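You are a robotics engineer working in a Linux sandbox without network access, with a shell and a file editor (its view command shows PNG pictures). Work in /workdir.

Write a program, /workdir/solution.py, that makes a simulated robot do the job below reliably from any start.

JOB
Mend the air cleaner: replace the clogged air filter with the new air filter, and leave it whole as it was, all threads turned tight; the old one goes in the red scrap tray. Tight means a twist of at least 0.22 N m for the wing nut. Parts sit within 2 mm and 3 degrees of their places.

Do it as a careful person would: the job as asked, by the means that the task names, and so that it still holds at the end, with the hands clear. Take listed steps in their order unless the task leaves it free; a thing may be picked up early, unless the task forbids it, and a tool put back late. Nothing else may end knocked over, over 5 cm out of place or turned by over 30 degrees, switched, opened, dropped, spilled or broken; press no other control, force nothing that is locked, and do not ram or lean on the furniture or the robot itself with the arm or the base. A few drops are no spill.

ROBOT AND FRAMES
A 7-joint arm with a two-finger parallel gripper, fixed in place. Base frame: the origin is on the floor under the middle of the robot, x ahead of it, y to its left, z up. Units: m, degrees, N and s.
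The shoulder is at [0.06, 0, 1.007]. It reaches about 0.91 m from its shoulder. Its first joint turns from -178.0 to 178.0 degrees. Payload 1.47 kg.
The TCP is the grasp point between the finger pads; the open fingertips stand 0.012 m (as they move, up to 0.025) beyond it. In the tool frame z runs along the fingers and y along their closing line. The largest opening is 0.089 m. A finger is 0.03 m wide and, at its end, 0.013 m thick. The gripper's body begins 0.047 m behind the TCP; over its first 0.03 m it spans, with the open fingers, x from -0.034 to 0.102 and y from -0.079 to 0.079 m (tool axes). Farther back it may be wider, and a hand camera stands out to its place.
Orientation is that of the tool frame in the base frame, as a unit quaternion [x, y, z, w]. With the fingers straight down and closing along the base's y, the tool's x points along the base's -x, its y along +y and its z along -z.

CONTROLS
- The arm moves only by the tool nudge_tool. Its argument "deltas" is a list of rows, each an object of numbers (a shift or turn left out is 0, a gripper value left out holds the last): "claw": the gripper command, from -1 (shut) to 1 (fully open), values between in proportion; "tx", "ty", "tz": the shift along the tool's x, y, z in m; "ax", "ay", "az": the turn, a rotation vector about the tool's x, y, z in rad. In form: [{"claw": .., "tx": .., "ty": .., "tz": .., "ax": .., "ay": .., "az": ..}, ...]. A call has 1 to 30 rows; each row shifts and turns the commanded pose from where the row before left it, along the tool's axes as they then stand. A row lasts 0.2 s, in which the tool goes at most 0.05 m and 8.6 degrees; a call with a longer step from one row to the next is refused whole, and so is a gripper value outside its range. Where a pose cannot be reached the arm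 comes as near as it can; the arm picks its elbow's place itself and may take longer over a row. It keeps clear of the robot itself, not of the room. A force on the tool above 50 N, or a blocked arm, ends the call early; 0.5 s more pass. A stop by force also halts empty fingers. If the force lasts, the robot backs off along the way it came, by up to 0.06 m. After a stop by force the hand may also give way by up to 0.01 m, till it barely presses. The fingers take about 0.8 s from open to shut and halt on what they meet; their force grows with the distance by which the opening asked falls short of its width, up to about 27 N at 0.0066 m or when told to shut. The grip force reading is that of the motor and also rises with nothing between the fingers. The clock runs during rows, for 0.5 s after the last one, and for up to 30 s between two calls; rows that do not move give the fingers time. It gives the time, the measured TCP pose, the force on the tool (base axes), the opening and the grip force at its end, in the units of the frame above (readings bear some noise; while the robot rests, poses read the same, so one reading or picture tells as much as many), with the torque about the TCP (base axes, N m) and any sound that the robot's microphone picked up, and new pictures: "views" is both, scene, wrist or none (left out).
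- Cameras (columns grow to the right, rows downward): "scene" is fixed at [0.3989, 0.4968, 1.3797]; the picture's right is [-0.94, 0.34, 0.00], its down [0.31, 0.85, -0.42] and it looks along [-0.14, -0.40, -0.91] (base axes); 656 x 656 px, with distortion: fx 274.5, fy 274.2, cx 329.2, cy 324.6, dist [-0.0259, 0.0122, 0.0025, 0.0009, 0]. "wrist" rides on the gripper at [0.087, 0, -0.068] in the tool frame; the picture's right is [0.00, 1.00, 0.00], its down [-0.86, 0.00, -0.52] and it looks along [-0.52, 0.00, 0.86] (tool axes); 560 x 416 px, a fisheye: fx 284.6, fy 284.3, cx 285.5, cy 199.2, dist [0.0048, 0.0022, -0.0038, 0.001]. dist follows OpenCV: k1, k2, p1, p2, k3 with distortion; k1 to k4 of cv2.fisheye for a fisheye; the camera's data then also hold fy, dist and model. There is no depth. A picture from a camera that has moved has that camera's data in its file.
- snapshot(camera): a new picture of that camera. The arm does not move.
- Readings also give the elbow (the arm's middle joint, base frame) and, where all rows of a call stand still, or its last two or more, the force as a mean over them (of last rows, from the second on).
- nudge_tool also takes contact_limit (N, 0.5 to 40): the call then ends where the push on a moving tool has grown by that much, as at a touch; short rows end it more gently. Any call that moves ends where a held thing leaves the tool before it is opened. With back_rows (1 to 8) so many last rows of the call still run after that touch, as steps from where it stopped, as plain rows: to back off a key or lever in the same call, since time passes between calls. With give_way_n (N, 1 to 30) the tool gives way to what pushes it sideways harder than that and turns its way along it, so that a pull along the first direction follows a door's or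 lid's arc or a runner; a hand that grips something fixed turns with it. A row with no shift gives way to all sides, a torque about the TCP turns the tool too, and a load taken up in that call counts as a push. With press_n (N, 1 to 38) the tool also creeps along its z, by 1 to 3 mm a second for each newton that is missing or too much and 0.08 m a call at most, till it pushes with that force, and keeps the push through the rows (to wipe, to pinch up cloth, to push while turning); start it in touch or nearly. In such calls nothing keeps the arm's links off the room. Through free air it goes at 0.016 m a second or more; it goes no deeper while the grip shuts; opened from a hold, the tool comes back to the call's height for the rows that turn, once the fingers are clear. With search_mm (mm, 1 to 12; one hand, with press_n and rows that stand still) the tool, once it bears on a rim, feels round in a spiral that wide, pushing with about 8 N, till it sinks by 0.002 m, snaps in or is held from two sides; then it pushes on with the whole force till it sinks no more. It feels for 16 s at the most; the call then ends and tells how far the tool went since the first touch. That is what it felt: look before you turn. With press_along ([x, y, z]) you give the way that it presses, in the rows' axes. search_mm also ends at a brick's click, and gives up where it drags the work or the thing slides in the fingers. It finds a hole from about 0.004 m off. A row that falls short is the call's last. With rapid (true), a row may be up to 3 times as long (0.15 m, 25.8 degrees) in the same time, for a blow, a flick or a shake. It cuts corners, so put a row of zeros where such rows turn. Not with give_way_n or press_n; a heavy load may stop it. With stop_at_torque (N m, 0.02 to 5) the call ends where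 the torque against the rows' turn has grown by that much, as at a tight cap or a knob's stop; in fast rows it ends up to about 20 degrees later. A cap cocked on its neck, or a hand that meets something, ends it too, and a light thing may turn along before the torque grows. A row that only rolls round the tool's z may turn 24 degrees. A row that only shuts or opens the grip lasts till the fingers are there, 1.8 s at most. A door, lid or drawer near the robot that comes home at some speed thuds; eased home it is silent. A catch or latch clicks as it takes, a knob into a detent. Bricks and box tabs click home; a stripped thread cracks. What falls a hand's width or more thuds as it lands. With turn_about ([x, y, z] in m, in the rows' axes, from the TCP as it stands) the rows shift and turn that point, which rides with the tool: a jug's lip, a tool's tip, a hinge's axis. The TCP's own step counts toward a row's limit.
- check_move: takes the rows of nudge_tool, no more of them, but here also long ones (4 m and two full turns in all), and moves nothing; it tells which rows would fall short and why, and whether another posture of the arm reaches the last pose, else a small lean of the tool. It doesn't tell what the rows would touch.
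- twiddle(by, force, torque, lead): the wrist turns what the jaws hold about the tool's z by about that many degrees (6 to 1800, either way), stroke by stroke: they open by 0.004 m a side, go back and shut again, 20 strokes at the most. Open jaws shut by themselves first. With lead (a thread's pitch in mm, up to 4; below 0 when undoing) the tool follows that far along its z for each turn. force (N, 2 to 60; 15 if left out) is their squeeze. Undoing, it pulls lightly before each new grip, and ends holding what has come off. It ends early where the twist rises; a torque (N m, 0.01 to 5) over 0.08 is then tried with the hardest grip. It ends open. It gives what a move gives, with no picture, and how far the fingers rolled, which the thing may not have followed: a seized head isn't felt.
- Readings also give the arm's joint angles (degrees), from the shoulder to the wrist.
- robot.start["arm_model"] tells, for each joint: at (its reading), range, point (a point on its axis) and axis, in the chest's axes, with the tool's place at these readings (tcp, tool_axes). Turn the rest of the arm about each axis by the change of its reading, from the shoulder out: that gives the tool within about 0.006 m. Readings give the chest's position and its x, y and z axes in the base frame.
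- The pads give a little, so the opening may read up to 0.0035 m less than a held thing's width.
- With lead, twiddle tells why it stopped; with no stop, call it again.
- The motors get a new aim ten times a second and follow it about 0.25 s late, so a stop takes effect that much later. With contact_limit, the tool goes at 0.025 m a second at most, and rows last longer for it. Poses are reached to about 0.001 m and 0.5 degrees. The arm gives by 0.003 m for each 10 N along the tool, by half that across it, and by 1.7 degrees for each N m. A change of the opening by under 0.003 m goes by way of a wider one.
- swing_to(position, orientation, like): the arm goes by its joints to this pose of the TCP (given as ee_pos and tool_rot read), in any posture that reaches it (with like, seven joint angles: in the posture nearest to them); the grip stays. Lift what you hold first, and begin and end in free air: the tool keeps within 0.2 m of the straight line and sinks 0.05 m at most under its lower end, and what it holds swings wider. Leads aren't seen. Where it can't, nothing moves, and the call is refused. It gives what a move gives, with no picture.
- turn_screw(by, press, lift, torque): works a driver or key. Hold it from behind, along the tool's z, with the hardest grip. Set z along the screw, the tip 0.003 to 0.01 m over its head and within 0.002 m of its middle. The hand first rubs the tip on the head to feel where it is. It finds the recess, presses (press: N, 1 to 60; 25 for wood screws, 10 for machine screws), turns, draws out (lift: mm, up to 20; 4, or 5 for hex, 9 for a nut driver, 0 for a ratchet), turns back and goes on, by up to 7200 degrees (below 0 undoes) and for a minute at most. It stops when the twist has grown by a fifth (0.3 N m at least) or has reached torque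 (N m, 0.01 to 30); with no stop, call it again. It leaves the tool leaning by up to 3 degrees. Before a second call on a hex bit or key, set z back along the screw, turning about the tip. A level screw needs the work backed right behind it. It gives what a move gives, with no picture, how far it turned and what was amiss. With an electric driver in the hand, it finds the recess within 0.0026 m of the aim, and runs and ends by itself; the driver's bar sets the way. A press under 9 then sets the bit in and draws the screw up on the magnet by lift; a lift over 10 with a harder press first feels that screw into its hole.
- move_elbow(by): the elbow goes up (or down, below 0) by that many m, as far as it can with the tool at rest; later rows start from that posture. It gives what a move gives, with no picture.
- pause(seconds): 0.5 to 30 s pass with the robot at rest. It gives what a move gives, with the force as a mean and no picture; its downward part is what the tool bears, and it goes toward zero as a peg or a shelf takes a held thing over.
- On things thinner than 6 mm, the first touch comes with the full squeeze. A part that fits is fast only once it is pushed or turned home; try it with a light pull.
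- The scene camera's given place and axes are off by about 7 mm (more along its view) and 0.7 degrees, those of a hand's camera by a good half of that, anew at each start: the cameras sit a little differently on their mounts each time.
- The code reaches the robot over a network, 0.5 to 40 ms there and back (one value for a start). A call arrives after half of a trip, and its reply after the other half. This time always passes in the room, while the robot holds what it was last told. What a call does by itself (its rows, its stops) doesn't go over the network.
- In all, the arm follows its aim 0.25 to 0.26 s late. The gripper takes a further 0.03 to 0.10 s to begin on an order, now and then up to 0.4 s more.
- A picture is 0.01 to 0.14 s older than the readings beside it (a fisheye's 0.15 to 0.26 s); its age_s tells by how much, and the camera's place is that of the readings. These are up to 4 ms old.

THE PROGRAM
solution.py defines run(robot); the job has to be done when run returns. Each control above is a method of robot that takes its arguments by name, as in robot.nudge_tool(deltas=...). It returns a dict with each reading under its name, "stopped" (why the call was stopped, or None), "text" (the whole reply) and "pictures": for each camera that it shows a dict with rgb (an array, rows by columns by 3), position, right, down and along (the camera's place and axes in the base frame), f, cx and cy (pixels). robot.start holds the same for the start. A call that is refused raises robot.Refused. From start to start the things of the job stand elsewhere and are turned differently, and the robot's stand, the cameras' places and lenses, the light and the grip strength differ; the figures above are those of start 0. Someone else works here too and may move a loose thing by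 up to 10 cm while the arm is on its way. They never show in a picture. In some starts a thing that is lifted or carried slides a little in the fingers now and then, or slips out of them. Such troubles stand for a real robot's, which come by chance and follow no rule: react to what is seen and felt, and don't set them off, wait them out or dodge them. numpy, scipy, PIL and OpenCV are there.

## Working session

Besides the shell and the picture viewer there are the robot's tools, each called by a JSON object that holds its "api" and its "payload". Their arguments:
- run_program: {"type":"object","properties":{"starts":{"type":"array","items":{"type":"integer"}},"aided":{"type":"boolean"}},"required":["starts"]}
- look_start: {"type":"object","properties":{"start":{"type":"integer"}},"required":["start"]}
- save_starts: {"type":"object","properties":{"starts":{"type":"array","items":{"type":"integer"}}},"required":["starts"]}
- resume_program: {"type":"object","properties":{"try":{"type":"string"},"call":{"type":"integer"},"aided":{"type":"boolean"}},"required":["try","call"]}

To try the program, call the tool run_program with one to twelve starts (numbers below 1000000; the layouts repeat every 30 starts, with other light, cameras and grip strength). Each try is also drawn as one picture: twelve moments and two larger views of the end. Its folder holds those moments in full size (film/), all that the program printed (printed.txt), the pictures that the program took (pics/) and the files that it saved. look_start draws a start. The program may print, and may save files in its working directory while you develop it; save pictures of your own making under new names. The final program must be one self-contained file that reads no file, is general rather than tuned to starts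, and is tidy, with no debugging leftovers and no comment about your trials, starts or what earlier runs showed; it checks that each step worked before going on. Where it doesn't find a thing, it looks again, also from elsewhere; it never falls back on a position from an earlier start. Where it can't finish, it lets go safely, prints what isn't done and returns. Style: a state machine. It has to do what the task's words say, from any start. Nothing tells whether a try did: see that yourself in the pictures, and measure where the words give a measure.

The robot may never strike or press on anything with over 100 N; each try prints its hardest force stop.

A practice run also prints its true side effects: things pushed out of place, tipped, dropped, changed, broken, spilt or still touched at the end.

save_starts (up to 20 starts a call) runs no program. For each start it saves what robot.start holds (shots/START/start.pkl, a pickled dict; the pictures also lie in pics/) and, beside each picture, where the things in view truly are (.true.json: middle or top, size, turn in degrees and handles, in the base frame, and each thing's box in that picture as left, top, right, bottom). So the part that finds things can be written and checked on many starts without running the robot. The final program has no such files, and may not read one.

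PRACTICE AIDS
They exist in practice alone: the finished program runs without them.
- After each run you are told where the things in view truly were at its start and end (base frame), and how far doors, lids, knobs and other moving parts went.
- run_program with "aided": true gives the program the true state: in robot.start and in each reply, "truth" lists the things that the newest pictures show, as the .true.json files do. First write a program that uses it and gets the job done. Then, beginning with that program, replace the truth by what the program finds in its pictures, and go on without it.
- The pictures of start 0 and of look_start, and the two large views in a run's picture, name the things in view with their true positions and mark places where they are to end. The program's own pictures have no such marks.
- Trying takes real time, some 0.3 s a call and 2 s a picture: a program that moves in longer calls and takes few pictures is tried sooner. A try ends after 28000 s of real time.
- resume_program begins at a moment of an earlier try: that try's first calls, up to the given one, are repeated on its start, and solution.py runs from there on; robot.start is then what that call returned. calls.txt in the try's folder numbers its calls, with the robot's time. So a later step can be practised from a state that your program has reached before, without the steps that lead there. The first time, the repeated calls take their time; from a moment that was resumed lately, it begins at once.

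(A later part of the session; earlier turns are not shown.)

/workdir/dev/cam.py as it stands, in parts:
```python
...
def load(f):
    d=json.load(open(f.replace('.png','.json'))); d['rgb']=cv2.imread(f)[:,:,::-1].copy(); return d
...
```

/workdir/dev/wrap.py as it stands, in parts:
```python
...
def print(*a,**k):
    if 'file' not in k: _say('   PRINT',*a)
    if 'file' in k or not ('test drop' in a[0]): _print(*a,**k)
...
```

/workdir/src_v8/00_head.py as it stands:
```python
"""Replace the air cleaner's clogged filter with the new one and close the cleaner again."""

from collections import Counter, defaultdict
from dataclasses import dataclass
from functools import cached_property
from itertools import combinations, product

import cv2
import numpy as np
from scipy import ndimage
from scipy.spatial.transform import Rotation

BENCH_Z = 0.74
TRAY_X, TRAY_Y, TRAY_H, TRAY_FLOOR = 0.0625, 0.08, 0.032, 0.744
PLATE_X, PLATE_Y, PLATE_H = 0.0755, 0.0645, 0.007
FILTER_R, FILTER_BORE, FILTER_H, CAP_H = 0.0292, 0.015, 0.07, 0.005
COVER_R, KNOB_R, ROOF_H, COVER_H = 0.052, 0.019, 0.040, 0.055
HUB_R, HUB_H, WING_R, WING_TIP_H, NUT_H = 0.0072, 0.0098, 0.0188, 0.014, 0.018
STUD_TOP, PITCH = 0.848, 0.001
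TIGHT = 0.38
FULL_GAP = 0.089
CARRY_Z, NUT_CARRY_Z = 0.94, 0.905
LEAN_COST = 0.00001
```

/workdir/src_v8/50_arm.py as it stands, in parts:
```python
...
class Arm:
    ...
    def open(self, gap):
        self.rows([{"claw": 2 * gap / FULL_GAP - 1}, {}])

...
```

View /tmp/m.png

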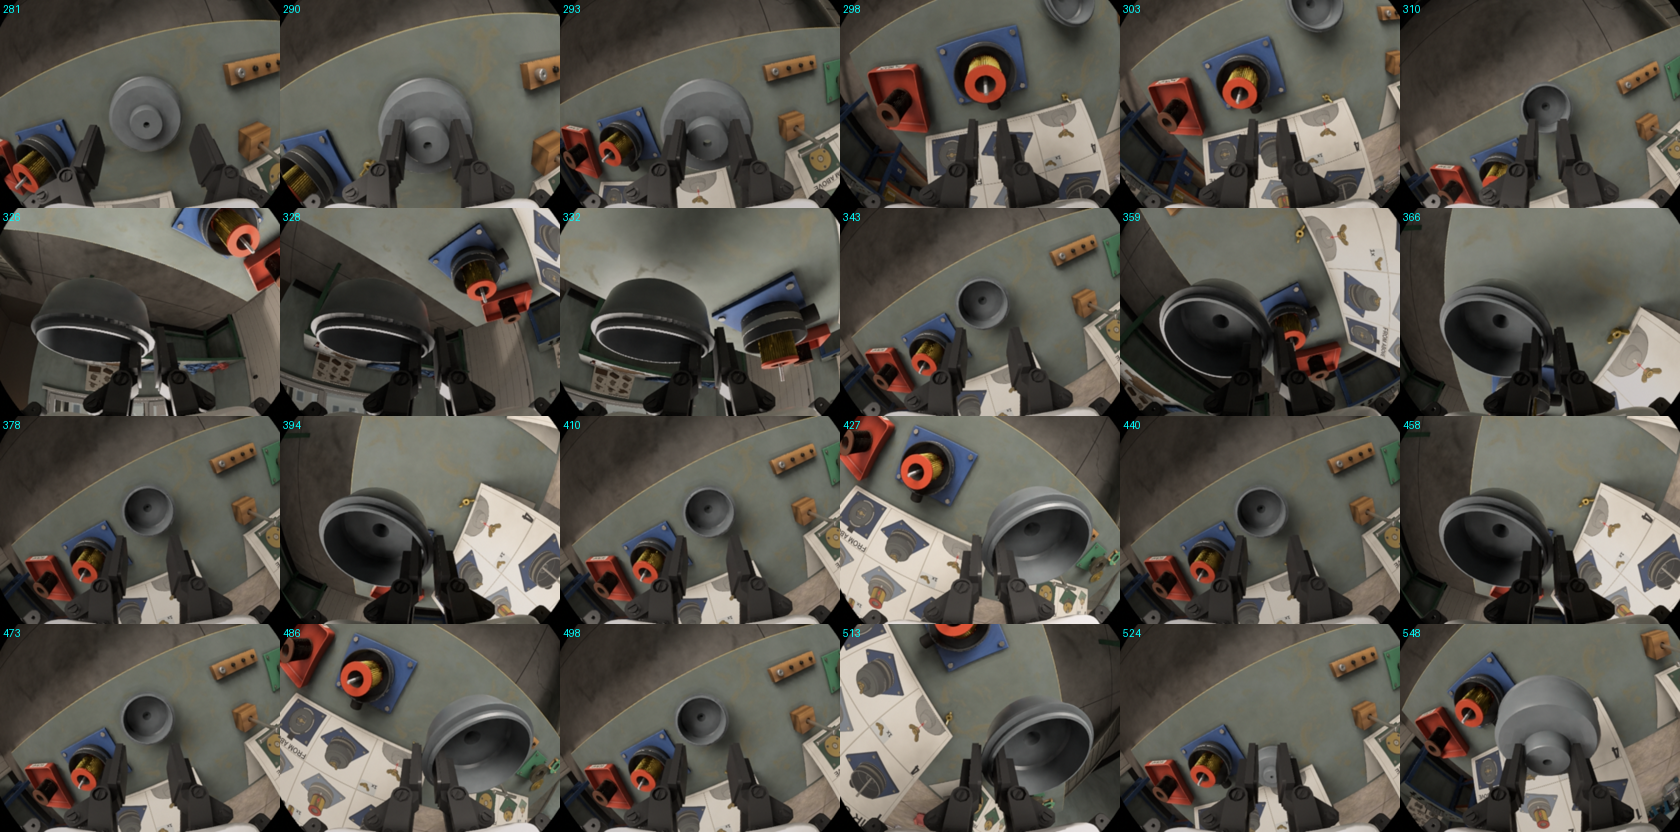

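```bash
cd /workdir && wc -l src/*.py && cat src/6*.py
```

```text
   23 src/00_head.py
  195 src/10_geom.py
  125 src/15_fit.py
  103 src/17_parts.py
  118 src/20_find.py
   88 src/25_fallen.py
  132 src/30_bench.py
  215 src/50_arm.py
  531 src/60_hands.py
  395 src/70_job.py
 1925 total


# ---------------------------------------------------------------- handling the parts

AZIMUTHS = np.arange(0.0, 360.0, 15.0)
LEANS = (0, 5, -5, 10, -10, 15, 20, 25, 30, 35, 40, 45, 50)
WIDE_LEANS = np.arange(-55.0, 81.0, 5.0)
SEARCH = [np.zeros(3)] + [radius * heading(deg)
                          for radius, gap in ((0.0015, 60), (0.003, 45)) for deg in range(0, 360, gap)]


@dataclass
class Hold:
    """A part in the fingers."""

    kind: Kind
    grip: Grip
    foot: np.ndarray            # in the tool's axes
    lean: float                 # that of the hand when the part is upright
    fallen: bool = False        # taken up as it lay
    top: float = None           # of a nut that stays lying: where its top points, counted from the hand's azimuth
    bias: np.ndarray = 0.0      # the camera's error in foot and lean

    def base(self, lean):
        """The point under the part's middle, level with its lowest point, in the tool's axes at a lean of the hand."""
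        upright, up = down(0, self.lean), down(0, lean)[2]
        corners = (np.vstack(self.kind.shape) - self.kind.middle) @ upright
        return self.foot + self.kind.middle @ upright + up * (corners @ up).min()


def comfort(clear):
    """What the room around the hand is worth."""
    return np.minimum(clear, 0.025) + 3 * np.minimum(clear, 0.008)


def cramp(clear):
    """What it costs that the middle of the arm's links comes so near to something."""
    return np.where(clear > FOREARM_R - 0.015, 2 * np.maximum(FOREARM_R + 0.005 - clear, 0), np.inf)


def wing_tip_pad(lean, above):
    """The point of the pads that takes the nut's wing tips, if these are that far above what the nut lies on."""
    sine, cosine = np.sin(np.radians(lean)), np.cos(np.radians(lean))
    aside = 0.008 * np.clip(3 * sine, -1, 1)
    deeper = np.clip((above - 0.001 - (0.015 - abs(aside)) * abs(sine)) / cosine, 0.002, 0.007)
    return np.array([-aside, 0.0, tips(2 * WING_R) - deeper])


def count_near(places, poses):
    return sum(np.linalg.norm((places - point)[..., :2], axis=-1) < 0.035 for point, _ in poses)


class Handler:
    """Finds, picks, carries, sets down and inserts the parts around the cleaner."""

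    def __init__(self, arm, axis, bench):
        self.arm, self.axis, self.bench = arm, axis, bench
        self.places = {}
        self.hold = None
        self.balked = set()                 # the parts that could not be picked as they stand
        self.tried = defaultdict(list)      # for each part, the grasps and the free places that have not led on

    def note(self, kind, pose):
        self.places[kind] = pose
        self.bench.put(kind, kind.solids, pose)

    def review(self, view, but=None):
        """Follows the things on the bench that someone has moved, and tells whether there were any."""
        moved = False
        for kind, pose in list(self.places.items()):
            if kind is not but and kind in self.bench.things:
                seen = find_part(kind, view, self.bench, pose, 0.16)
                if seen is not None:
                    self.note(kind, seen)
                    moved |= flat(seen, pose) > 0.012
        return moved

    def next_grasps(self, feet, az, lean):
        """The poses in which the hand can take the fallen nut again, once it has let go of it so."""
        top = self.hold.top
        if top is None and abs(self.hold.lean - lean) > 50:
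            top = 0 if self.hold.lean > lean else 180
        if top is None:
            wings = az + (90 if self.arm.gap > 2 * BY_WINGS.width else 0)
            return [(feet + BY_WINGS.offset(0, 0), wings + flip, 0) for flip in (0, 180)]
        wing_tips = feet + HUB_R * UP + 0.005 * heading(az + top)
        return [(wing_tips - down(az + top + flip, tip) @ wing_tip_pad(tip, HUB_R), az + top + flip, tip)
                for flip, tip in ((0, -15), (180, 35))]

    def stance(self, kind, feet, bonus=0.0, azimuths=AZIMUTHS):
        """Of these places and azimuths, the one that leaves the hand most room with least lean: foot, az, lean."""
        arm, hold, heights = self.arm, self.hold, self.bench.heights(kind)
        fallen = hold is not None and hold.fallen
        if fallen and kind is WING_NUT:
            heights = np.maximum(heights, self.bench.footprints([np.vstack(self.bench.things[SCRAP_TRAY])]))
        room = self.bench.room(heights)
        fingers = finger_points((hold.grip if hold else kind.grip).opening)
        over, bonus = at(self.axis, CARRY_Z), np.broadcast_to(bonus, len(feet))

        def ease(tcp, az, lean, toll=0.0):
            hand = down(az, lean)
            clear = np.minimum(palm_room(room, tcp, hand), room(tcp[:, None] + fingers @ hand.T).min(1))
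            return comfort(clear) - toll * (clear < 0.002) - cramp(room(arm.links(tcp, az, lean)).min(1))

        if fallen:
            leans = sorted((kind.toll(hold.lean, lean), lean) for lean in WIDE_LEANS)
        elif hold:
            leans = [(0.0, hold.lean)]
        else:
            leans = [(abs(lean) * (0.01 if kind is WING_NUT else 0.0006), lean) for lean in LEANS]
        best = (-np.inf, None)
        for (cost, lean), az in product(leans, azimuths):
            tcp = self.tcp_for(feet, az, lean) if hold else feet + kind.grip.offset(az, lean)
            roll = arm.roll_at(tcp, az)
            score = bonus - cost - 0.00003 * abs(roll) - 0.0005 * max(abs(lean) - 35, 0) * abs(np.sin(np.radians(roll)))
            fine = (score + comfort(1.0) > best[0]) & arm.reaches(tcp, az, lean)
            fine &= tcp[:, 2] + (PALM @ down(az, lean)[2]).min() > BENCH_Z + 0.006
            if kind is not WING_NUT and not fallen:
                fine &= (abs(arm.roll_at(over, az)) <= MAX_ROLL) & (abs(arm.roll_at(over, az) - roll) < 90)
                fine &= arm.span(over, az, lean) <= FULL_SPAN
            if fine.any():
                eased = ease(tcp[fine], az, lean, 0.3 * fallen)
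                if kind is WING_NUT and fallen:
                    grasps = self.next_grasps(feet[fine], az, lean)
                    later = [ease(*pose, 0.05) - 0.08 * ~arm.reaches(*pose) for pose in grasps]
                    eased = np.minimum(eased, np.max(later, 0))
                score = score[fine] + eased
                if score.max() > best[0]:
                    best = (score.max(), (feet[fine][np.argmax(score)], az, lean))
        if best[1] is None:
            raise Trouble(f"the hand cannot get at a place for the {kind.name}")
        return best[1]

    def parking(self, kind):
        """A free place near the cleaner, in easy reach and off the edges, with nothing else under the way to it."""
        spots, margins = self.bench.free_spots(kind.radius, kind)
        if not len(spots):
            raise Trouble(f"no room for the {kind.name}")
        far = np.linalg.norm((spots - self.axis)[:, :2], axis=1)
        strain = np.maximum(self.arm.span(spots + kind.grip.offset(0, 0), 0, 0) - EASY_SPAN + 0.015, 0)
        may_roll = kind is not WING_NUT and self.hold and self.hold.fallen
        margins = np.minimum(margins, 0.07 if may_roll else 0.02) - 0.05 * count_near(spots, self.tried[kind])
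        if kind is WING_NUT:
            margins -= 0.3 * np.maximum(0.12 - self.bench.inland(spots), 0)
        for other in {NEW_FILTER, LID, SCRAP_TRAY} & set(self.bench.things) - {kind}:
            way = self.axis + np.linspace(0, 1, 15)[:, None, None] * (spots - self.axis)
            passing = np.linalg.norm((way - self.places[other])[..., :2], axis=-1).min(0)
            margins -= 0.4 * np.maximum(kind.radius + other.radius - passing, 0)
        upright = kind is WING_NUT and self.hold.top is None
        return self.stance(kind, spots, margins - 0.04 * far - 0.2 * strain - upright * np.minimum(3 * strain, 0.1))

    def cruise(self):
        """The height at which the hand crosses the bench; low with the nut, which would bounce away if it fell."""
        if self.hold and self.hold.kind is WING_NUT:
            return NUT_CARRY_Z
        return CARRY_Z + (0.025 if self.hold and self.hold.fallen else 0.0)

    def in_front(self, point, z):
        """A point at that height, brought forward from the board to the cleaner's line."""
        back = self.bench.grid.rot[:, 1]
        return at(point - back * max((at(point, 0) - self.axis) @ back, 0.0), z)

    def go(self, point, az, lean):
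        self.keep()
        self.arm.go(self.arm.within_reach(point, az, lean), az, lean)

    def rise(self):
        """Goes up, warily until the fingers are clear of what is around them."""
        arm = self.arm
        clear = max(arm.pos[2] + 0.025, STUD_TOP + 0.03 if flat(arm.pos, self.axis) < 0.04 else 0.0)
        if arm.pos[2] < STUD_TOP + 0.05 and arm.feel(at(arm.pos, clear), arm.az, arm.lean, 12.0, step=0.005):
            raise Trouble("the hand is held back")
        if arm.pos[2] < self.cruise() - 0.005:
            self.go(at(arm.pos, self.cruise()), arm.az, arm.lean)

    def travel(self, point, az, lean):
        """Goes up, across with little lean and warily down to a point. Wide turns are made away from the board."""
        arm, z = self.arm, self.cruise()
        if flat(point, arm.pos) > 0.015 or abs(arm.turn_to(point, az)) > 25 or abs(lean - arm.lean) > 3:
            self.rise()
            slight = np.clip(lean, -30, 35)
            if abs(arm.lean) > 37:
                self.go(arm.pos, arm.az, np.clip(arm.lean, -30, 35))
                arm.unwind()
            if abs(arm.turn_to(point, az)) > 25:
                outer = max(arm.pos, point, key=lambda end: flat(end, self.axis))
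                place = self.in_front(outer if self.hold else self.axis, z)
                if flat(arm.pos, place) > 0.03:
                    self.go(place, arm.az, arm.lean)
                self.go(place, az, slight)
            for leg in sorted({slight, lean}, key=abs):
                self.go(at(point, max(z, point[2])), az, leg)
        self.keep()
        if point[2] < min(arm.pos[2], z) - 0.01:
            if abs(lean) > 22:
                arm.call("move_elbow", by=0.2)
            if arm.feel(point, az, lean, 5.0, step=0.005):
                raise Trouble("something is in the hand's way")
        elif np.linalg.norm(point - arm.pos) > 0.003 or abs(wrap(az - arm.az)) > 2:
            arm.go(point, az, lean)

    def view_from(self, place):
        """A picture from over a place, the hand turned the way that has room."""
        point = self.in_front(at(place, 0), self.cruise())
        az = self.arm.az if abs(self.arm.roll_at(point, self.arm.az)) < 100 else self.arm.bearing(point)
        lean = self.arm.least_lean(point, az)
        self.travel(self.arm.within_reach(point, az, lean), az, lean)
        return self.check_hold() if self.hold else self.arm.look()

    def lookouts(self, kind):
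        """The place where a thing last was, then places along the bench."""
        along = self.bench.grid.rot[:, 0]
        last = [at(self.places[kind], 0)] if kind in self.places else []
        return last + [self.axis + shift * along for shift in (-0.12, 0.12, 0.0, -0.26, 0.3)]

    def locate(self, kind):
        """Looks for a thing that stands on the bench."""
        for place in self.lookouts(kind):
            pose = find_part(kind, self.view_from(place), self.bench, place, 0.25)
            if pose is not None:
                self.note(kind, pose)
                return pose
        raise Trouble(f"the {kind.name} does not stand in sight")

    def look_round(self, place):
        """Pictures of a place from three sides."""
        arm, views = self.arm, []
        point = self.in_front(place, CARRY_Z + 0.025)
        for roll in sorted((-75, 0, 75), reverse=bool(arm.roll_at(arm.pos, arm.az) > 0)):
            az = arm.bearing(point) - roll
            lean = arm.least_lean(point, az)
            (self.go if views else self.travel)(arm.within_reach(point, az, lean), az, lean)
            views.append(arm.look())
        return views

    def search(self, kind):
        """Looks for a lost part, however it lies; gives its turn, its foot and whether it stands ready to be picked."""
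        for place in self.lookouts(kind):
            for _ in range(2):
                views = self.look_round(place)
                self.review(views[1], kind)
                pose = None if kind is OLD_FILTER else find_standing(kind, views, self.bench, place)
                clear = pose is not None and self.gap_around(kind, at(pose, BENCH_Z)[None]) > kind.radius
                if clear and kind not in self.balked:
                    self.note(kind, pose)
                    return turn(UP, pose[2]), at(pose, BENCH_Z), True
                rot, foot, merit = find_fallen(kind, views, self.bench, place)
                if merit <= 0.4 and pose is not None:
                    rot, foot, merit = turn(UP, pose[2]), at(pose, BENCH_Z), 1.0
                near, place = flat(foot + rot @ kind.middle, place) < 0.06, foot + rot @ kind.middle
                if merit > 0.4 and near:
                    self.places[kind] = place
                    return rot, foot, False
                if merit < 0.2:
                    break
        raise Trouble(f"the {kind.name} is not in sight")

    def gap_around(self, kind, points):
        """The least distance of points at a part from the cleaner and the other things."""
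        return self.bench.room_at(points.mean(0), self.bench.footprints(self.bench.solids(kind)))(points).min()

    def pick(self, kind):
        """Picks a standing part off the bench, looking again on the way down."""
        arm, pose = self.arm, self.places[kind]
        self.balked.add(kind)
        for attempt in range(6):
            azimuths = pose[2] + np.array([0.0, 180.0]) if kind is WING_NUT else AZIMUTHS
            foot, az, lean = self.stance(kind, at(pose, BENCH_Z)[None], azimuths=azimuths)
            for height in (0.11, 0.045):
                self.travel(arm.within_reach(foot + kind.grip.offset(az, lean) + height * UP, az, lean), az, lean)
                view = arm.look()
                seen = find_part(kind, view, self.bench, pose, 0.15)
                if seen is None:
                    pose = self.locate(kind)
                    break
                turned_by = wrap(seen[2] - az, 180) if kind is WING_NUT else 0
                moved, pose, foot = flat(seen, pose), seen, at(seen, BENCH_Z)
                self.note(kind, pose)
                if moved > 0.012 or abs(turned_by) > 12 or (height > 0.1 and attempt < 2 and self.review(view, kind)):
                    break
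                az += turned_by
                fingers = foot + kind.grip.offset(az, lean) + finger_points(kind.grip.opening) @ down(az, lean).T
                if self.gap_around(kind, fingers) < 0.001:
                    raise Trouble(f"the fingers have no room at the {kind.name}")
            else:
                return self.grasp(kind, foot, az, lean)
        raise Trouble(f"the {kind.name} does not stay in place")

    def grasp(self, kind, foot, az, lean):
        """Takes a standing part by its usual grip and lifts it."""
        arm, grip = self.arm, kind.grip
        tcp = foot + grip.offset(az, lean)
        self.tried[kind].append((tcp, down(az, lean)))
        self.travel(tcp + 0.04 * UP, az, lean)
        arm.open(grip.opening)
        arm.settle(tcp + 0.028 * UP, az, lean, 0.001)
        if arm.feel(tcp, az, lean, 3.0, step=0.004):
            raise Trouble(f"the fingers struck something at the {kind.name}")
        arm.settle(tcp, az, lean)
        arm.shut()
        if abs(arm.gap - grip.width) > min(0.004, 0.6 * grip.width):
            raise Trouble(f"the fingers did not close on the {kind.name}")
        self.take(Hold(kind, grip, arm.rot.T @ (foot - arm.pos) * [1, 0, 1], arm.lean))
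        self.tried[kind].clear()
        seen = self.sight_hold(arm.look())
        if seen is not None:
            self.hold.bias = seen - [*self.hold.foot, self.hold.lean]
        self.lift()

    def ways_to_right(self, kind, rot, foot):
        """The grasps that let a fallen part be stood up, each as (cost, hold, point, azimuth, lean)."""
        axis = rot[:, 2]
        first = azimuth(axis if abs(axis[2]) < 0.9 or kind is not WING_NUT else rot[:, 0])
        ends = [(axis, foot)] + [(-axis, foot + FILTER_H * axis)] * (kind.traces is FILTER)
        lowest = (np.vstack(kind.shape) @ rot[2]).min()
        afters = range(-20, 46, 5) if kind is WING_NUT else range(-30, 61, 5)
        for (axis, foot), grip, az in product(ends, kind.grips, first + AZIMUTHS):
            cosine = min(abs(down(az)[:, 1] @ (axis if grip.across is None else rot[:, grip.across])), 1.0)
            misfit = np.degrees(np.arcsin(cosine) if grip.across is None else np.arccos(cosine))
            tilt = np.degrees(np.arctan2(axis @ heading(az), axis[2]))
            for lean in WIDE_LEANS[WIDE_LEANS <= 55] if misfit <= grip.misfit else ():
                against = wrap(lean + tilt)
                if grip.leans[0] <= abs(against) <= grip.leans[1]:
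                    height, pad = grip.meeting(against)
                    if grip is BY_WING_TIPS:
                        height, pad = WING_TIP_H, wing_tip_pad(lean, WING_TIP_H * axis[2] - lowest)
                    hold = Hold(kind, grip, pad - height * down(0, against)[2], against, True)
                    cost = LEAN_COST * lean ** 2 + 0.0005 * misfit + min(kind.toll(against, after) for after in afters)
                    yield cost, hold, foot + height * axis - down(az, lean) @ pad, az, lean

    def ways_to_shift_nut(self, rot, foot):
        """The grasps of the nut, however it lies, that only serve to bring it to a place with more room."""
        body, reach = np.vstack(NUT_SOLIDS) @ rot.T + foot, tips(2 * HUB_R)
        under = at(foot + rot @ WING_NUT.middle, body[:, 2].min())
        azimuths, tilt = self.places[SCRAP_TRAY][2] + AZIMUTHS, np.degrees(np.arccos(np.clip(rot[2, 2], -1, 1)))
        top, least = azimuth(rot[:, 2 if tilt < 155 else 1]), max(WING_NUT.toll(tilt, 0) - 0.06, 0.09)
        leans, alongs = range(-20, 41, 10), np.linspace(-0.012, 0.012, 5)
        for az, lean, along, floor in product(azimuths, leans, alongs, (0.001, PLATE_H)):
            hand = down(az, lean)
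            held = np.array([along, 0.0, reach]) - (floor + 0.015 * abs(hand[2, 0]) + along * hand[2, 0]) * hand[2]
            x, _, z = ((body - under) @ hand + held).T
            cost = least + LEAN_COST * lean ** 2 + 0.12 * np.mean((abs(x) > 0.014) | (z > reach - 0.001))
            hold = Hold(WING_NUT, BY_WING_TIPS, held, lean, True, top - az if tilt > 25 else None)
            yield cost, hold, under - hand @ held, az, lean

    def ways_to_shift_filter(self, kind, rot, foot):
        """The grasps of a lying filter by its ends, which only serve to bring it to a place with more room."""
        middle, lying = foot + rot @ kind.middle, abs(rot[2, 2]) < 0.3
        for side, lean, beyond in product((-90, 90), range(-50, 51, 10), (0.006, -0.008)) if lying else ():
            az, held = azimuth(rot[:, 2]) + side, (tips(FILTER_H) - beyond) * UP
            hold = Hold(kind, BY_ENDS, held - FILTER_R * down(az, lean)[2], lean, True)
            yield 0.15 + LEAN_COST * lean ** 2 - beyond, hold, middle - down(az, lean) @ held, az, lean

    def plan_rescue(self, kind, rot, foot):
        """The grasp (hold, point, azimuth, lean) of a fallen part that has most room and rights it best, or None."""
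        arm, room = self.arm, self.bench.room_at(foot + rot @ kind.middle, self.bench.heights(kind))

        def clear(points):
            return np.minimum(room(points), points[..., 2] - BENCH_Z)

        def worth(cost, hold, tcp, az, lean):
            hand = down(az, lean)
            path = tcp - np.array([0.0, 0.03, 0.065])[:, None] * hand[:, 2]
            if abs(arm.roll_at(tcp, az)) > MAX_ROLL or arm.span(tcp, az, lean) > FULL_SPAN:
                return -np.inf
            palm = palm_room(clear, path, hand).min()
            fingers = clear(path[:, None] + finger_points(hold.grip.opening) @ hand.T)
            if palm < 0.003 or fingers.min() < -0.006:
                return -np.inf
            tried = sum(np.linalg.norm(tcp - point) < 0.015 and np.trace(hand.T @ was) > 2.85
                        for point, was in self.tried[kind])
            cost += 0.05 * tried + cramp(clear(arm.links(tcp, az, lean)).min()) + 4 * np.maximum(-fingers, 0).sum()
            return comfort(palm) + 10 * min(fingers.min(), 0.003) - cost

        ways = list(self.ways_to_right(kind, rot, foot))
        if kind is WING_NUT:
            ways += self.ways_to_shift_nut(rot, foot)
        elif kind is not LID:
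            ways += self.ways_to_shift_filter(kind, rot, foot)
        ways = [(cost + 3 * abs(aside), hold, tcp + aside * down(az)[:, 1], az, lean)
                for cost, hold, tcp, az, lean in ways for aside in (0.0, -0.004, 0.004)]
        best = max(ways, key=lambda way: worth(*way))
        return best[1:] if worth(*best) > -np.inf else None

    def rescue(self, hold, tcp, az, lean):
        """Takes up a fallen part by that grasp."""
        arm, kind = self.arm, hold.kind
        self.tried[kind].append((tcp, down(az, lean)))
        ready = tcp - 0.065 * down(az, lean)[:, 2]
        arm.open(hold.grip.opening)
        self.travel(ready, az, lean)
        arm.settle(ready, az, lean, 0.001)
        if arm.feel(tcp, az, lean, 2.0, step=0.003) and np.linalg.norm(arm.pos - tcp) > 0.006:
            arm.feel(ready, az, lean, 10.0, step=0.005)
            raise Trouble(f"the fingers struck something at the {kind.name}")
        arm.shut()
        self.take(hold)
        self.lift()

    def take(self, hold):
        self.hold = hold
        self.bench.things.pop(hold.kind, None)
        self.balked.discard(hold.kind)

    def holding(self):
        return self.hold is not None and self.arm.gap > 0.4 * self.hold.grip.width

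    def keep(self):
        if self.hold and not self.holding():
            raise Slip(f"the {self.hold.kind.name} is not in the fingers")

    def sight_hold(self, view):
        """The foot and the lean of the held part as its outline gives them, or None."""
        arm, hold = self.arm, self.hold
        if hold.kind is WING_NUT or hold.fallen:
            return None

        def place(values, *_):
            return arm.rot @ down(0, values[3]).T, arm.pos + arm.rot @ values[:3]

        for slide in (0, 0.01, 0.02):
            guess = np.r_[hold.foot - slide * arm.rot[2], hold.lean] + hold.bias
            values, agrees = fit(place, [(view, hold.kind.traces)], guess, [0.004, 0.001, 0.004, 4], (10, 6, 3, 2))
            if agrees > hold.kind.least:
                return values
        return None

    def check_hold(self):
        """Makes sure that the part is still in the fingers and follows a slide; gives the picture."""
        arm, hold = self.arm, self.hold
        view = arm.look()
        self.keep()
        seen = self.sight_hold(view)
        if seen is not None:
            seen -= hold.bias
            if np.linalg.norm(seen[:3] - hold.foot) > 0.0012 or abs(seen[3] - hold.lean) > 1.5:
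                hold.foot, hold.lean = seen[:3] * [1, 0, 1], seen[3]
        view.fingers += [solid @ (arm.rot @ down(0, hold.lean).T).T + self.foot() for solid in hold.kind.solids]
        return view

    def lift(self):
        self.rise()
        self.check_hold()

    def tcp_for(self, foot, az, lean=None):
        lean = self.hold.lean if lean is None else lean
        return foot - down(az, lean) @ self.hold.base(lean)

    def foot(self):
        return self.arm.pos + self.arm.rot @ self.hold.foot

    def carry(self, foot, az, lean):
        """Brings the held part over a point; gives a picture."""
        tcp = self.tcp_for(foot, az, lean)
        self.travel(self.arm.within_reach(at(tcp, max(tcp[2], self.cruise())), az, lean), az, lean)
        return self.check_hold()

    def release(self):
        arm, hold = self.arm, self.hold
        self.places[hold.kind], self.hold = self.foot(), None
        arm.open(max(hold.grip.opening, 0.02))
        if hold.grip.beside:
            arm.feel(arm.pos - 0.07 * arm.rot[:, 2], arm.az, arm.lean, 10.0, step=0.005)
        self.rise()

    def lower(self):
        """Goes straight down until something bears the held part."""
        arm = self.arm
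        if abs(arm.lean) > 37:
            self.travel(at(arm.pos, self.cruise()), arm.az, np.clip(arm.lean, -30, 35))
        lowest = self.tcp_for(at(arm.pos, BENCH_Z - 0.01), arm.az, arm.lean)[2]
        arm.feel(at(arm.pos, lowest), arm.az, arm.lean, 2.0, step=0.004)

    def withdraw(self):
        """Opens the fingers a little and takes the hand up."""
        if self.hold:
            self.places[self.hold.kind], self.hold = self.foot(), None
        self.arm.open(min(self.arm.gap + 0.015, FULL_GAP))
        self.rise()

    def set_down(self, foot, az, lean):
        """Lowers the held part until it bears, and lets go."""
        arm, name = self.arm, self.hold.kind.name
        self.travel(self.tcp_for(foot + 0.025 * UP, az, lean), az, lean)
        self.check_hold()
        lean = lean if self.hold.fallen else self.hold.lean
        tcp = self.tcp_for(foot, az, lean)
        if not arm.feel(tcp - 0.02 * UP, az, lean, 2.0):
            raise Trouble(f"the {name} did not touch down")
        if arm.pos[2] > tcp[2] + 0.015 and not self.hold.fallen:
            raise Trouble(f"something is in the way of the {name}")
        self.release()

    def park(self):
        """Sets the held part down on a free place of the bench; gives that place."""
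        kind = self.hold.kind
        for _ in range(4):
            foot, az, lean = self.parking(kind)
            if not self.review(self.carry(foot, az, lean)):
                break
        self.tried[kind].append((foot, down(az, lean)))
        self.set_down(foot, az, lean)
        self.tried[kind].pop()
        return np.array([foot[0], foot[1], az])

    def scrap(self):
        """Sets the held part down in the middle of the tray."""
        for _ in range(4):
            foot, az, lean = self.stance(self.hold.kind, at(self.places[SCRAP_TRAY], TRAY_FLOOR)[None])
            seen = find_part(SCRAP_TRAY, self.carry(foot, az, lean), self.bench, foot, 0.2)
            self.note(SCRAP_TRAY, self.locate(SCRAP_TRAY) if seen is None else seen)
            if flat(self.places[SCRAP_TRAY], foot) < 0.012:
                return self.set_down(foot, az, lean)
        raise Trouble("the scrap tray does not stay in place")

    def insert(self):
        """Lowers the held part over the stud to its seat, feeling round for the way in, and lets go."""
        arm, az, kind = self.arm, self.arm.az, self.hold.kind
        self.carry(at(self.axis, STUD_TOP + 0.02), az, self.hold.lean)
        arm.settle(self.tcp_for(at(self.axis, STUD_TOP + 0.02), az), az, self.hold.lean, 0.002)
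        if arm.feel(self.tcp_for(at(self.axis, kind.seat + 0.028), az), az, self.hold.lean, 4.0, step=0.005):
            raise Trouble(f"the {kind.name} caught on the stud")
        for offset in SEARCH:
            self.check_hold()
            arm.settle(self.tcp_for(at(self.axis + offset, kind.seat + 0.024), az), az, self.hold.lean)
            arm.feel(self.tcp_for(at(self.axis + offset, kind.seat - 0.004), az), az, self.hold.lean, 4.0)
            self.check_hold()
            if self.foot()[2] < kind.seat + 0.003:
                return self.release()
            arm.go(arm.pos + 0.012 * UP)
        raise Trouble(f"the {kind.name} does not go down on its seat")
```

```bash
cd /workdir && cat src/17_parts.py; sed -n 1,60p src/50_arm.py; cat dev/mk.sh; ls dev
```

```text
WING = np.array([(x, y, z) for y in (-0.00175, 0.00175)
                 for x, z in ((0.006, 0.0015), (0.0183, 0.011), (WING_R, 0.0168), (0.0136, NUT_H), (0.006, 0.0092))])
NUT_SOLIDS = [turned((HUB_R - 0.0002, 0), (HUB_R, HUB_H)), WING, WING * [-1, -1, 1]]
DOME = turned((COVER_R, 0), (COVER_R, 0.006), (0.048, 0.033), (0.0425, ROOF_H))
KNOB = turned((KNOB_R + 0.001, ROOF_H), (KNOB_R - 0.001, COVER_H))
PIPE = box((-0.016, 0.016), (0.04, 0.085), (0.005, 0.04))
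HOUSING = [turned((0.055, 0.005), (0.055, 0.06), (0.046, 0.088)), turned((0.022, 0.088), (0.022, 0.121)), PIPE]
TRAY = ([box((-TRAY_X, TRAY_X), (-TRAY_Y, TRAY_Y), (0, TRAY_FLOOR - BENCH_Z))]
        + [box((x, 0.95 * x), (-TRAY_Y, TRAY_Y), (0, TRAY_H)) for x in (-TRAY_X, TRAY_X)]
        + [box((-TRAY_X, TRAY_X), (y, 0.96 * y), (0, TRAY_H)) for y in (-TRAY_Y, TRAY_Y)])
RIM = box((-TRAY_X, TRAY_X), (-TRAY_Y, TRAY_Y), [TRAY_H])
SLAB = box((-PLATE_X, PLATE_X), (-PLATE_Y, PLATE_Y), (0, PLATE_H))
BASE = [SLAB, turned((0.054, 0), (0.054, 0.047)), PIPE, turned((0.003, 0), (0.003, STUD_TOP - BENCH_Z))]
BARREL = turned((FILTER_R, 0), (FILTER_R, FILTER_H))

PLATE = (Trace("blueness", [SLAB], HOUSING),)
TUB = (Trace("redness", [np.vstack([RIM, RIM * [0.955, 0.96, 0]])], slack=1.5),)
NUT = (Trace("warmth", NUT_SOLIDS),)
COVER = (Trace("shades", [DOME, KNOB], slack=1.7),
         Trace("shades", [turned((0.0425, ROOF_H))], [KNOB], slack=1.7),
         Trace("shades", [turned((KNOB_R - 0.001, COVER_H))], slack=1.7),
         Trace("shades", [turned((0.0035, COVER_H))], slack=1.7))
FILTER = (Trace("redness", [turned((FILTER_R, FILTER_H - CAP_H), (FILTER_R, FILTER_H))]),
          Trace("redness", [turned((FILTER_R, 0), (FILTER_R, CAP_H))],
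                [turned((FILTER_R, CAP_H), (FILTER_R, FILTER_H))]))


@dataclass(eq=False)
class Grip:
    """A way to hold a part. Leans are those of the hand against the part's axis."""

    width: float
    opening: float
    floor: float                # from the part's foot up to the fingertips
    leans: tuple = (0, 90)
    across: int = None          # the part's axis that the fingers close along, where it is not round
    misfit: float = 8.0         # how far the closing line may be off
    beside: float = 0.0         # from the fingers' middle to the part's axis
    corner: float = 0.009       # from the pad's middle to where a leaning pad takes the part

    def meeting(self, lean):
        """The height on the part's axis, and the point in the tool's axes, that come together."""
        sine, cosine = np.sin(np.radians(lean)), np.cos(np.radians(lean))
        aside, deeper = self.corner * np.clip(3.3 * sine, -1, 1), 0.006 * sine ** 2
        return (self.floor + (0.015 - abs(aside)) * abs(sine) + deeper * cosine,
                np.array([-aside, self.beside, tips(self.width) - deeper]))

    def offset(self, az, lean):
        """From the foot of a standing part to the TCP."""
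        height, pad = self.meeting(lean)
        return height * UP - down(az, lean) @ pad


@dataclass(eq=False)
class Kind:
    """A loose thing."""

    name: str
    solids: list
    traces: tuple = ()
    least: float = 0.0          # the share of its outline that must agree with a picture
    seat: float = 0.0           # the height of its foot on the cleaner
    rests: tuple = ()           # the tilts at which it lies still, each with its play and the cost of leaving it so
    grips: tuple = ()           # the first is the usual one

    @property
    def grip(self):
        return self.grips[0]

    @property
    def shape(self):
        return NUT_SOLIDS if self is WING_NUT else self.solids

    @cached_property
    def radius(self):
        return self.solids[0][:, 0].max()

    @cached_property
    def middle(self):
        return UP * np.vstack(self.solids)[:, 2].max() / 2

    def toll(self, upright, lean):
        """What it costs to let go of the part at one lean of the hand, if it is upright at another."""
        offs = [(abs(abs(upright - lean) - tilt), play, cost) for tilt, play, cost in self.rests]
        return LEAN_COST * lean ** 2 + min(cost + 0.0005 * off + 0.005 * max(off - play, 0) for off, play, cost in offs)


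BY_WINGS = Grip(0.0035, 0.016, HUB_H + 0.0007, (0, 50), across=1, misfit=20, corner=0.0)
BY_WING_TIPS = Grip(0.0035, 0.050, 0.007, (0, 180), across=0, misfit=25)
BY_KNOB = Grip(0.037, 0.060, ROOF_H + 0.0015)
BY_RIM = tuple(Grip(0.006, 0.034, bite, leans, beside=side * 0.05, corner=-0.009)
               for side in (-1, 1) for bite, leans in ((0.006, (120, 140)), (0.013, (140, 180))))
BY_BARREL = Grip(0.0567, 0.074, 0.042, (0, 120))
BY_ENDS = Grip(FILTER_H, FULL_GAP, FILTER_R)

WING_NUT = Kind("wing nut", [turned((WING_R, 0), (WING_R, NUT_H))], NUT, 0.65, 0.842,
                [(0, 33, 0), (90, 8, 0.15), (123, 12, 0.3), (180, 5, 0.45)], (BY_WINGS, BY_WING_TIPS))
LID = Kind("cover", [DOME, KNOB], COVER, 0.56, 0.787, [(0, 45, 0), (180, 20, 0.25)], (BY_KNOB, *BY_RIM))
NEW_FILTER = Kind("new filter", [BARREL], FILTER, 0.55, 0.754, [(0, 22, 0), (90, 5, 0.08)], (BY_BARREL,))
OLD_FILTER = Kind("clogged filter", [BARREL], FILTER, 0.45, 0.754, [(0, 45, 0), (90, 45, 0)], (BY_BARREL,))
SCRAP_TRAY = Kind("scrap tray", TRAY, TUB, 0.75)


# ---------------------------------------------------------------- the arm

WRIST_BACK, WRIST_SIDE = 0.247, 0.076
UPPER_ARM, FOREARM, FOREARM_R, ELBOW_BULGE = 0.298, 0.351, 0.05, 0.045
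EASY_SPAN, FULL_SPAN = 0.620, 0.634
MAX_ROLL = 145.0


class Trouble(Exception):
    """A step did not work as planned."""


class Slip(Trouble):
    """A held part has left the fingers."""


PALM = np.vstack([box(np.linspace(-0.034, 0.102, 7), np.linspace(-0.079, 0.079, 7), [-0.047]),
                  box([0.12], (-0.03, 0.03), [-0.06]), box([-0.034], np.linspace(-0.06, 0.06, 5), [-0.075])])
CUFF, CUFF_R = box([0], [0], np.linspace(-0.12, -0.245, 6)), 0.06


def palm_room(room, tcps, hand):
    """How far the hand's body, so turned, stays from things with the TCP at each of these points."""
    palm, cuff = (room(tcps[:, None] + points @ hand.T).min(1) for points in (PALM, CUFF))
    return np.minimum(palm, cuff - CUFF_R)


def finger_points(gap):
    """Points on the open fingers, in the tool's axes."""
    profile = (0.0, tips(gap)), (0.007, tips(gap)), (0.013, tips(gap)), (0.018, 0.0), (0.04, -0.025)
    return np.vstack([box(np.linspace(-0.015, 0.015, 5), (-gap / 2 - out, gap / 2 + out), [z]) for out, z in profile])


class Arm:
    """Moves given as a point, the azimuth of the camera's side of the hand, and a lean toward that side."""

    def __init__(self, robot):
        self.robot = robot
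        self.now = robot.start
        self.mount = np.zeros(6)
        self.shoulder = np.array(robot.start["chest position"]) + robot.start["arm_model"]["point"][1]

    @property
    def pos(self):
        return np.array(self.now["ee_pos"], float)

    @property
    def rot(self):
        return Rotation.from_quat(self.now["tool_rot"]).as_matrix()

    @property
    def az(self):
        return azimuth(self.rot[:, 1]) + 90.0

    @property
    def lean(self):
        return float(np.degrees(np.arcsin(self.rot[2, 0])))

#!/bin/bash
cd /workdir; cat src/*.py dev/wrap.py > solution.py; python3 -m pyflakes solution.py 2>/dev/null | grep -v "redefinition" | head; python3 -c "import ast;ast.parse(open('solution.py').read())"
board.py
cal11.pkl
cam.py
chain.sh
crop.py
drops.py
e1.py
e2.py
e3.py
e4.py
e5.py
e6.py
e7.py
e8.py
e9.py
ed.py
ends.py
ev.sh
f.sh
inject.py
kin.py
lg.sh
lib0.py
margins.py
mk.sh
mki.sh
mkr.sh
mont.py
pv.py
resume.py
short.sh
top.sh
twist.py
unused.py
wrap.py
```

```bash
cd /workdir && grep -n "LID\b\|COVER" src/10_geom.py src/15_fit.py src/25_fallen.py src/00_head.py | head -30; sed -n 60,215p src/50_arm.py; grep -l "RESCUE cover grip 1" runs/*/log.txt | head -30
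```

```text
src/00_head.py:17:COVER_R, KNOB_R, ROOF_H, COVER_H = 0.052, 0.019, 0.040, 0.055

    @property
    def gap(self):
        return self.now["finger_gap"]

    def bearing(self, point):
        v = np.asarray(point)[..., :2] - self.shoulder[:2]
        return np.degrees(np.arctan2(v[..., 1], v[..., 0]))

    def roll_at(self, point, az):
        """About the reading of the last joint in this pose."""
        return wrap(self.bearing(point) - az)

    def wrist(self, point, az, lean):
        """Where the wrist is in this pose."""
        axis = down(az, lean)[:, 2]
        v = self.shoulder - point
        return point - WRIST_BACK * axis + WRIST_SIDE * unit(v - (v @ axis)[..., None] * axis)

    def span(self, point, az, lean):
        return np.linalg.norm(self.wrist(point, az, lean) - self.shoulder, axis=-1)

    def reaches(self, point, az, lean):
        return (abs(self.roll_at(point, az)) <= MAX_ROLL) & (self.span(point, az, lean) <= EASY_SPAN)

    def links(self, point, az, lean):
        """Points along the forearm in this pose, with the elbow up, and under the bulge of the elbow."""
        wrist = self.wrist(point, az, lean)
        back, span = unit(self.shoulder - wrist), self.span(point, az, lean)[..., None]
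        cosine = np.clip((FOREARM ** 2 + span ** 2 - UPPER_ARM ** 2) / (2 * FOREARM * span), -1, 1)
        elbow = wrist + FOREARM * (cosine * back + np.sqrt(1 - cosine ** 2) * unit(UP - back[..., 2:] * back))
        return np.stack([wrist + part * (elbow - wrist) for part in np.linspace(0, 0.75, 7)]
                        + [elbow + part * (self.shoulder - elbow) - ELBOW_BULGE * UP for part in (0, 0.2)], -2)

    def least_lean(self, point, az):
        leans = sorted(np.arange(-30.0, 31.0, 2.0), key=abs)
        return min(leans, key=lambda lean: max(self.span(point, az, lean), FULL_SPAN))

    def within_reach(self, point, az, lean):
        """The point, drawn toward the shoulder as far as the arm needs."""
        for _ in range(100):
            if self.span(point, az, lean) <= FULL_SPAN:
                break
            point = point - 0.003 * heading(self.bearing(point))
        return point

    def call(self, control, **arguments):
        self.now = getattr(self.robot, control)(**arguments)
        return self.now["stopped"]

    def rows(self, rows, **options):
        for first in range(0, len(rows), 30):
            stopped = self.call("nudge_tool", deltas=rows[first:first + 30], **options)
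            if stopped and "left the tool" in stopped:
                raise Slip("a part slipped out of the fingers")
            if stopped:
                return stopped
        return None

    def turn_to(self, point, az):
        """The change of azimuth to this pose that keeps the last joint in its range."""
        roll = self.roll_at(self.pos, self.az)
        roll += 360 * round((self.now["joint angles"][6] - roll) / 360)
        if abs(wrap(az - self.az)) < 8:
            return wrap(az - self.az)
        return wrap(self.bearing(point) - self.bearing(self.pos)) - (self.roll_at(point, az) - roll)

    def line(self, point, az, lean, step):
        start, az0, lean0, change = self.pos, self.az, self.lean, self.turn_to(point, az)
        count = int(max(np.linalg.norm(point - start) / step, np.hypot(change, lean - lean0) / 7.5)) + 1
        rows, here, rot = [], start, self.rot
        for part in np.arange(1, count + 1) / count:
            there, angles = start + (point - start) * part, (az0 + change * part, lean0 + (lean - lean0) * part)
            if part < 1 and np.hypot(change, lean - lean0) > 10:
                there = self.within_reach(there, *angles)
            aim = down(*angles)
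            values = np.r_[rot.T @ (there - here), Rotation.from_matrix(rot.T @ aim).as_rotvec()]
            rows.append(dict(zip(("tx", "ty", "tz", "ax", "ay", "az"), map(float, values))))
            here, rot = there, aim
        return rows

    def go(self, point, az=None, lean=None, step=0.03):
        """Goes in a straight line through free air."""
        az, lean = self.az if az is None else az, self.lean if lean is None else lean
        for _ in range(2):
            stopped = self.rows(self.line(point, az, lean, step) + [{}] * 2)
            if stopped:
                raise Trouble(stopped)
            if np.linalg.norm(self.pos - point) < 0.006 and abs(wrap(self.az - az)) < 3:
                return
        raise Trouble("the arm fell short of its aim")

    def settle(self, point, az, lean, within=0.0006):
        """Goes to a pose nearby and takes up the play of the joints with small shifts."""
        if np.linalg.norm(self.pos - point) > 0.002 or max(abs(wrap(self.az - az)), abs(self.lean - lean)) > 0.7:
            self.go(point, az, lean)
        for _ in range(4):
            if flat(self.pos, point) < within and abs(self.pos[2] - point[2]) < within + 0.0003:
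                return
            shift = 0.6 * self.rot.T @ (point - self.pos)
            self.rows([dict(zip(("tx", "ty", "tz"), map(float, shift))), {}, {}])

    def feel(self, point, az, lean, force, step=0.002):
        """Goes slowly toward a point and tells whether it met something on the way."""
        return bool(self.rows(self.line(point, az, lean, step), contact_limit=force))

    def roll(self, deg, step=22.5, **options):
        """Rolls the hand, clockwise from above."""
        count = int(np.ceil(abs(deg) / step))
        return self.rows([{"az": float(np.radians(deg) / count)}] * count + [{}], **options)

    def swing(self, point, az, lean):
        """Goes by the joints into a posture with the elbow up."""
        like = [self.bearing(point), 10, 0, 85, 0, 85, self.roll_at(point, az)]
        stopped = self.call("swing_to", position=[float(v) for v in point], like=[float(v) for v in like],
                            orientation=[float(v) for v in Rotation.from_matrix(down(az, lean)).as_quat()])
        if stopped:
            raise Trouble(stopped)

    def unwind(self):
        """If a steep lean has left the wrist turned over, goes up to swing back into the usual posture."""
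        if abs(wrap(self.now["joint angles"][6] - self.roll_at(self.pos, self.az))) > 70:
            start, az, lean = self.pos, self.az, self.lean
            high = self.within_reach(at(start, 1.10) - 0.08 * heading(self.bearing(start)), az, lean)
            self.rows(self.line(high, az, lean, 0.03))
            self.swing(high, az, lean)
            self.go(start, az, lean)

    def open(self, gap):
        self.rows([{"claw": 2 * gap / FULL_GAP - 1}, {}])

    def shut(self):
        self.rows([{"claw": -1.0}, {}, {}])

    def weight(self):
        """The mean downward force on the tool at rest."""
        self.call("pause", seconds=0.5)
        return -self.now.get("mean force", self.now["contact_force"])[2]

    def twist(self):
        """The mean torque against a clockwise roll."""
        readings = []
        for _ in range(4):
            self.call("pause", seconds=0.5)
            readings.append(self.now["ft_torque"][2])
        return float(np.mean(readings))

    def look(self):
        """A picture of the hand's camera, taken once the arm is at rest."""
        self.call("nudge_tool", deltas=[{}], views="wrist")
        half, end = self.gap / 2, tips(self.gap) + 0.001
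        hand = [box((-0.04, 0.05), (-0.08, 0.08), (-0.06, -0.047))]
        for side in (-1, 1):
            hand.append(box((-0.016, 0.016), (side * (half - 0.001), side * (half + 0.016)), (-0.03, end)))
            hand.append(box((-0.02, 0.02), (side * (half + 0.004), side * (half + 0.04)), (-0.047, -0.018)))
        return View(self.now["pictures"]["wrist"], self.mount, [solid @ self.rot.T + self.pos for solid in hand])
runs/027_start93/log.txt
runs/028_start93/log.txt
runs/030_start93/log.txt
```

```bash
cd /workdir && cat dev/mkr.sh dev/resume.py; cat dev/ev.sh; dev/ev.sh 030_start93 | head -30; cat runs/030_start93/printed.txt | tail -5; python3 - <<'E'
import json,glob
ns=[293,298,301,312,326,328,332,341,359,363,366,392,394,398,424,427,430,454,458,461,483,486,489,513,516]
import numpy as np
for n in ns:
    j=json.load(open(f'runs/063_start266/pics/{n}_wrist.json'))
    r,d,a=map(np.array,(j['right'],j['down'],j['along']))
    z=-0.52*d+0.86*a; x=-0.86*d-0.52*a
    p=np.array(j['position'])-0.087*x+0.068*z
    print(n,np.round(p*1000),'az',round(np.degrees(np.arctan2(r[1],r[0]))+90),'lean',round(np.degrees(np.arcsin(np.clip(x[2],-1,1)))), {k:v for k,v in j.items() if k in('t','call')})
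E
```

```text
#!/bin/bash
# mkr.sh FROM CALL PART STACK NEAR STOP
cd /workdir; (cat src/*.py dev/wrap.py; echo "FROM='$1'; CALL=$2; PART='$3'; STACK='$4'; NEAR=$5; STOP=${6:-1}"; cat dev/resume.py) > solution.py; python3 -c "import ast;ast.parse(open('solution.py').read())"

# ---- practice: go on from a moment of an earlier try
_run0=run
class _Rb:
    def __init__(s,r): s.__dict__['r']=r; s.__dict__['start']=dict(r.start,**{'chest position':[0,0,1.007],'arm_model':{'point':[None,np.array([0.06,0,0])]}})
    def __getattr__(s,k): return getattr(s.r,k)
_jr=Job.run
def _jrun(self):
    L=_pk.load(open(f'/workdir/runs/{FROM}/log.pkl','rb')); self.arm.mount=L['mount']; self.cleaner=L['cleaner']
    axis=at(self.cleaner,0); b=Bench(axis,self.cleaner[2]); b.like,b.unlike=L['bench']; self.hands=h=Handler(self.arm,axis,b); T={}
    for d in L['views']:
        if d['call']<=CALL:
            for t in d['truth'] or []: T[t['name']]=t
    K={'red scrap tray':SCRAP_TRAY,'new air filter':NEW_FILTER,'air cleaner cover':LID,'wing nut':WING_NUT}
    self.part=eval(PART); self.stack=eval(STACK); self.tight_z=WING_NUT.seat+ON_HUB+0.001
    for n,k in K.items():
        if k not in self.stack and n in T: h.note(k,np.array([*T[n]['centre'][:2],T[n]['yaw']]))
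    h.places[self.part]=np.array(NEAR); self.restack(self.stack); _n[0]=CALL-1
    if OLD_FILTER not in self.stack and self.part is not OLD_FILTER: h.places[OLD_FILTER]=h.places[SCRAP_TRAY]; self.scrapped(np.eye(3),at(h.places[OLD_FILTER],TRAY_FLOOR))
    Job.survey=lambda s:'recover'
    if STOP:
        for st in set(NEXT_STEP.values()): setattr(Job,st,lambda s:'done')
    _jr(self)
Job.run=_jrun
def run(robot): _run0(_Rb(robot))
_rec=Job.recover; _cnt=[0]
def _rec2(self):
    _cnt[0]+=1
    if STOP and _cnt[0]>STOP: self.arm.look(); return 'done'
    return _rec(self)
Job.recover=_rec2
#!/bin/bash
# ev.sh run : events
awk '/^[0-9]+ t=/{n=$1} /^DROP|FOUND|RESCUE|LETGO|PRINT|Error|Traceback/{print n, $0} /TRUE/{if($NF>8)print n,$0}' runs/$1/log.txt | sed -E 's/ +/ /g; s/; the commanded pose.*//' | cut -c1-${2:-130}
155 TRUE air cleaner cover [481 489 767] yaw -150.0 tilt 180
159 FOUND cover [480 490 768] tilt 180 toward 112 merit 0.64 from axis 280
167 RESCUE cover grip 1 against 155 lean -25 gap 9.6
170 TRUE air cleaner cover [471 476 921] yaw -147.0 tilt 177
174 PRINT recover: a part slipped out of the fingers
179 TRUE air cleaner cover [579 617 772] yaw 69.0 tilt 156
183 FOUND cover [579 614 773] tilt 148 toward -63 merit 0.63 from axis 349
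189 FOUND cover [569 632 796] tilt 45 toward 118 merit 0.52 from axis 340
189 PRINT recover: the hand cannot get at the cover
191 PRINT The air cleaner is mended.
recover: a part slipped out of the fingers
recover: the hand cannot get at the cover
The air cleaner is mended.
293 [440. 655. 940.] az 75 lean 20 {}
298 [228. 614. 939.] az 75 lean 0 {}
301 [278. 624. 966.] az 146 lean 0 {}
312 [359. 641. 964.] az 140 lean 30 {}
326 [349. 697. 965.] az -67 lean -25 {}
328 [364. 629. 965.] az -45 lean -25 {}
332 [366. 629. 832.] az -45 lean -25 {}
341 [382. 632. 965.] az -12 lean 30 {}
359 [359. 603. 966.] az -30 lean 0 {}
363 [399. 600. 965.] az 15 lean 5 {}
366 [409. 618. 833.] az 15 lean 5 {}
392 [385. 590. 966.] az -5 lean 0 {}
394 [398. 601. 965.] az 15 lean 5 {}
398 [409. 616. 834.] az 15 lean 5 {}
424 [384. 591. 965.] az 168 lean 0 {}
427 [350. 624. 966.] az 120 lean 5 {}
430 [360. 638. 833.] az 120 lean 5 {}
454 [343. 610. 966.] az -54 lean 0 {}
458 [399. 600. 965.] az 15 lean 5 {}
461 [407. 616. 832.] az 15 lean 5 {}
483 [349. 606. 965.] az 125 lean 0 {}
486 [352. 623. 966.] az 120 lean 5 {}
489 [359. 638. 834.] az 120 lean 5 {}
513 [366. 603. 965.] az 157 lean 0 {}
516 [353. 624. 964.] az 120 lean 5 {}
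```

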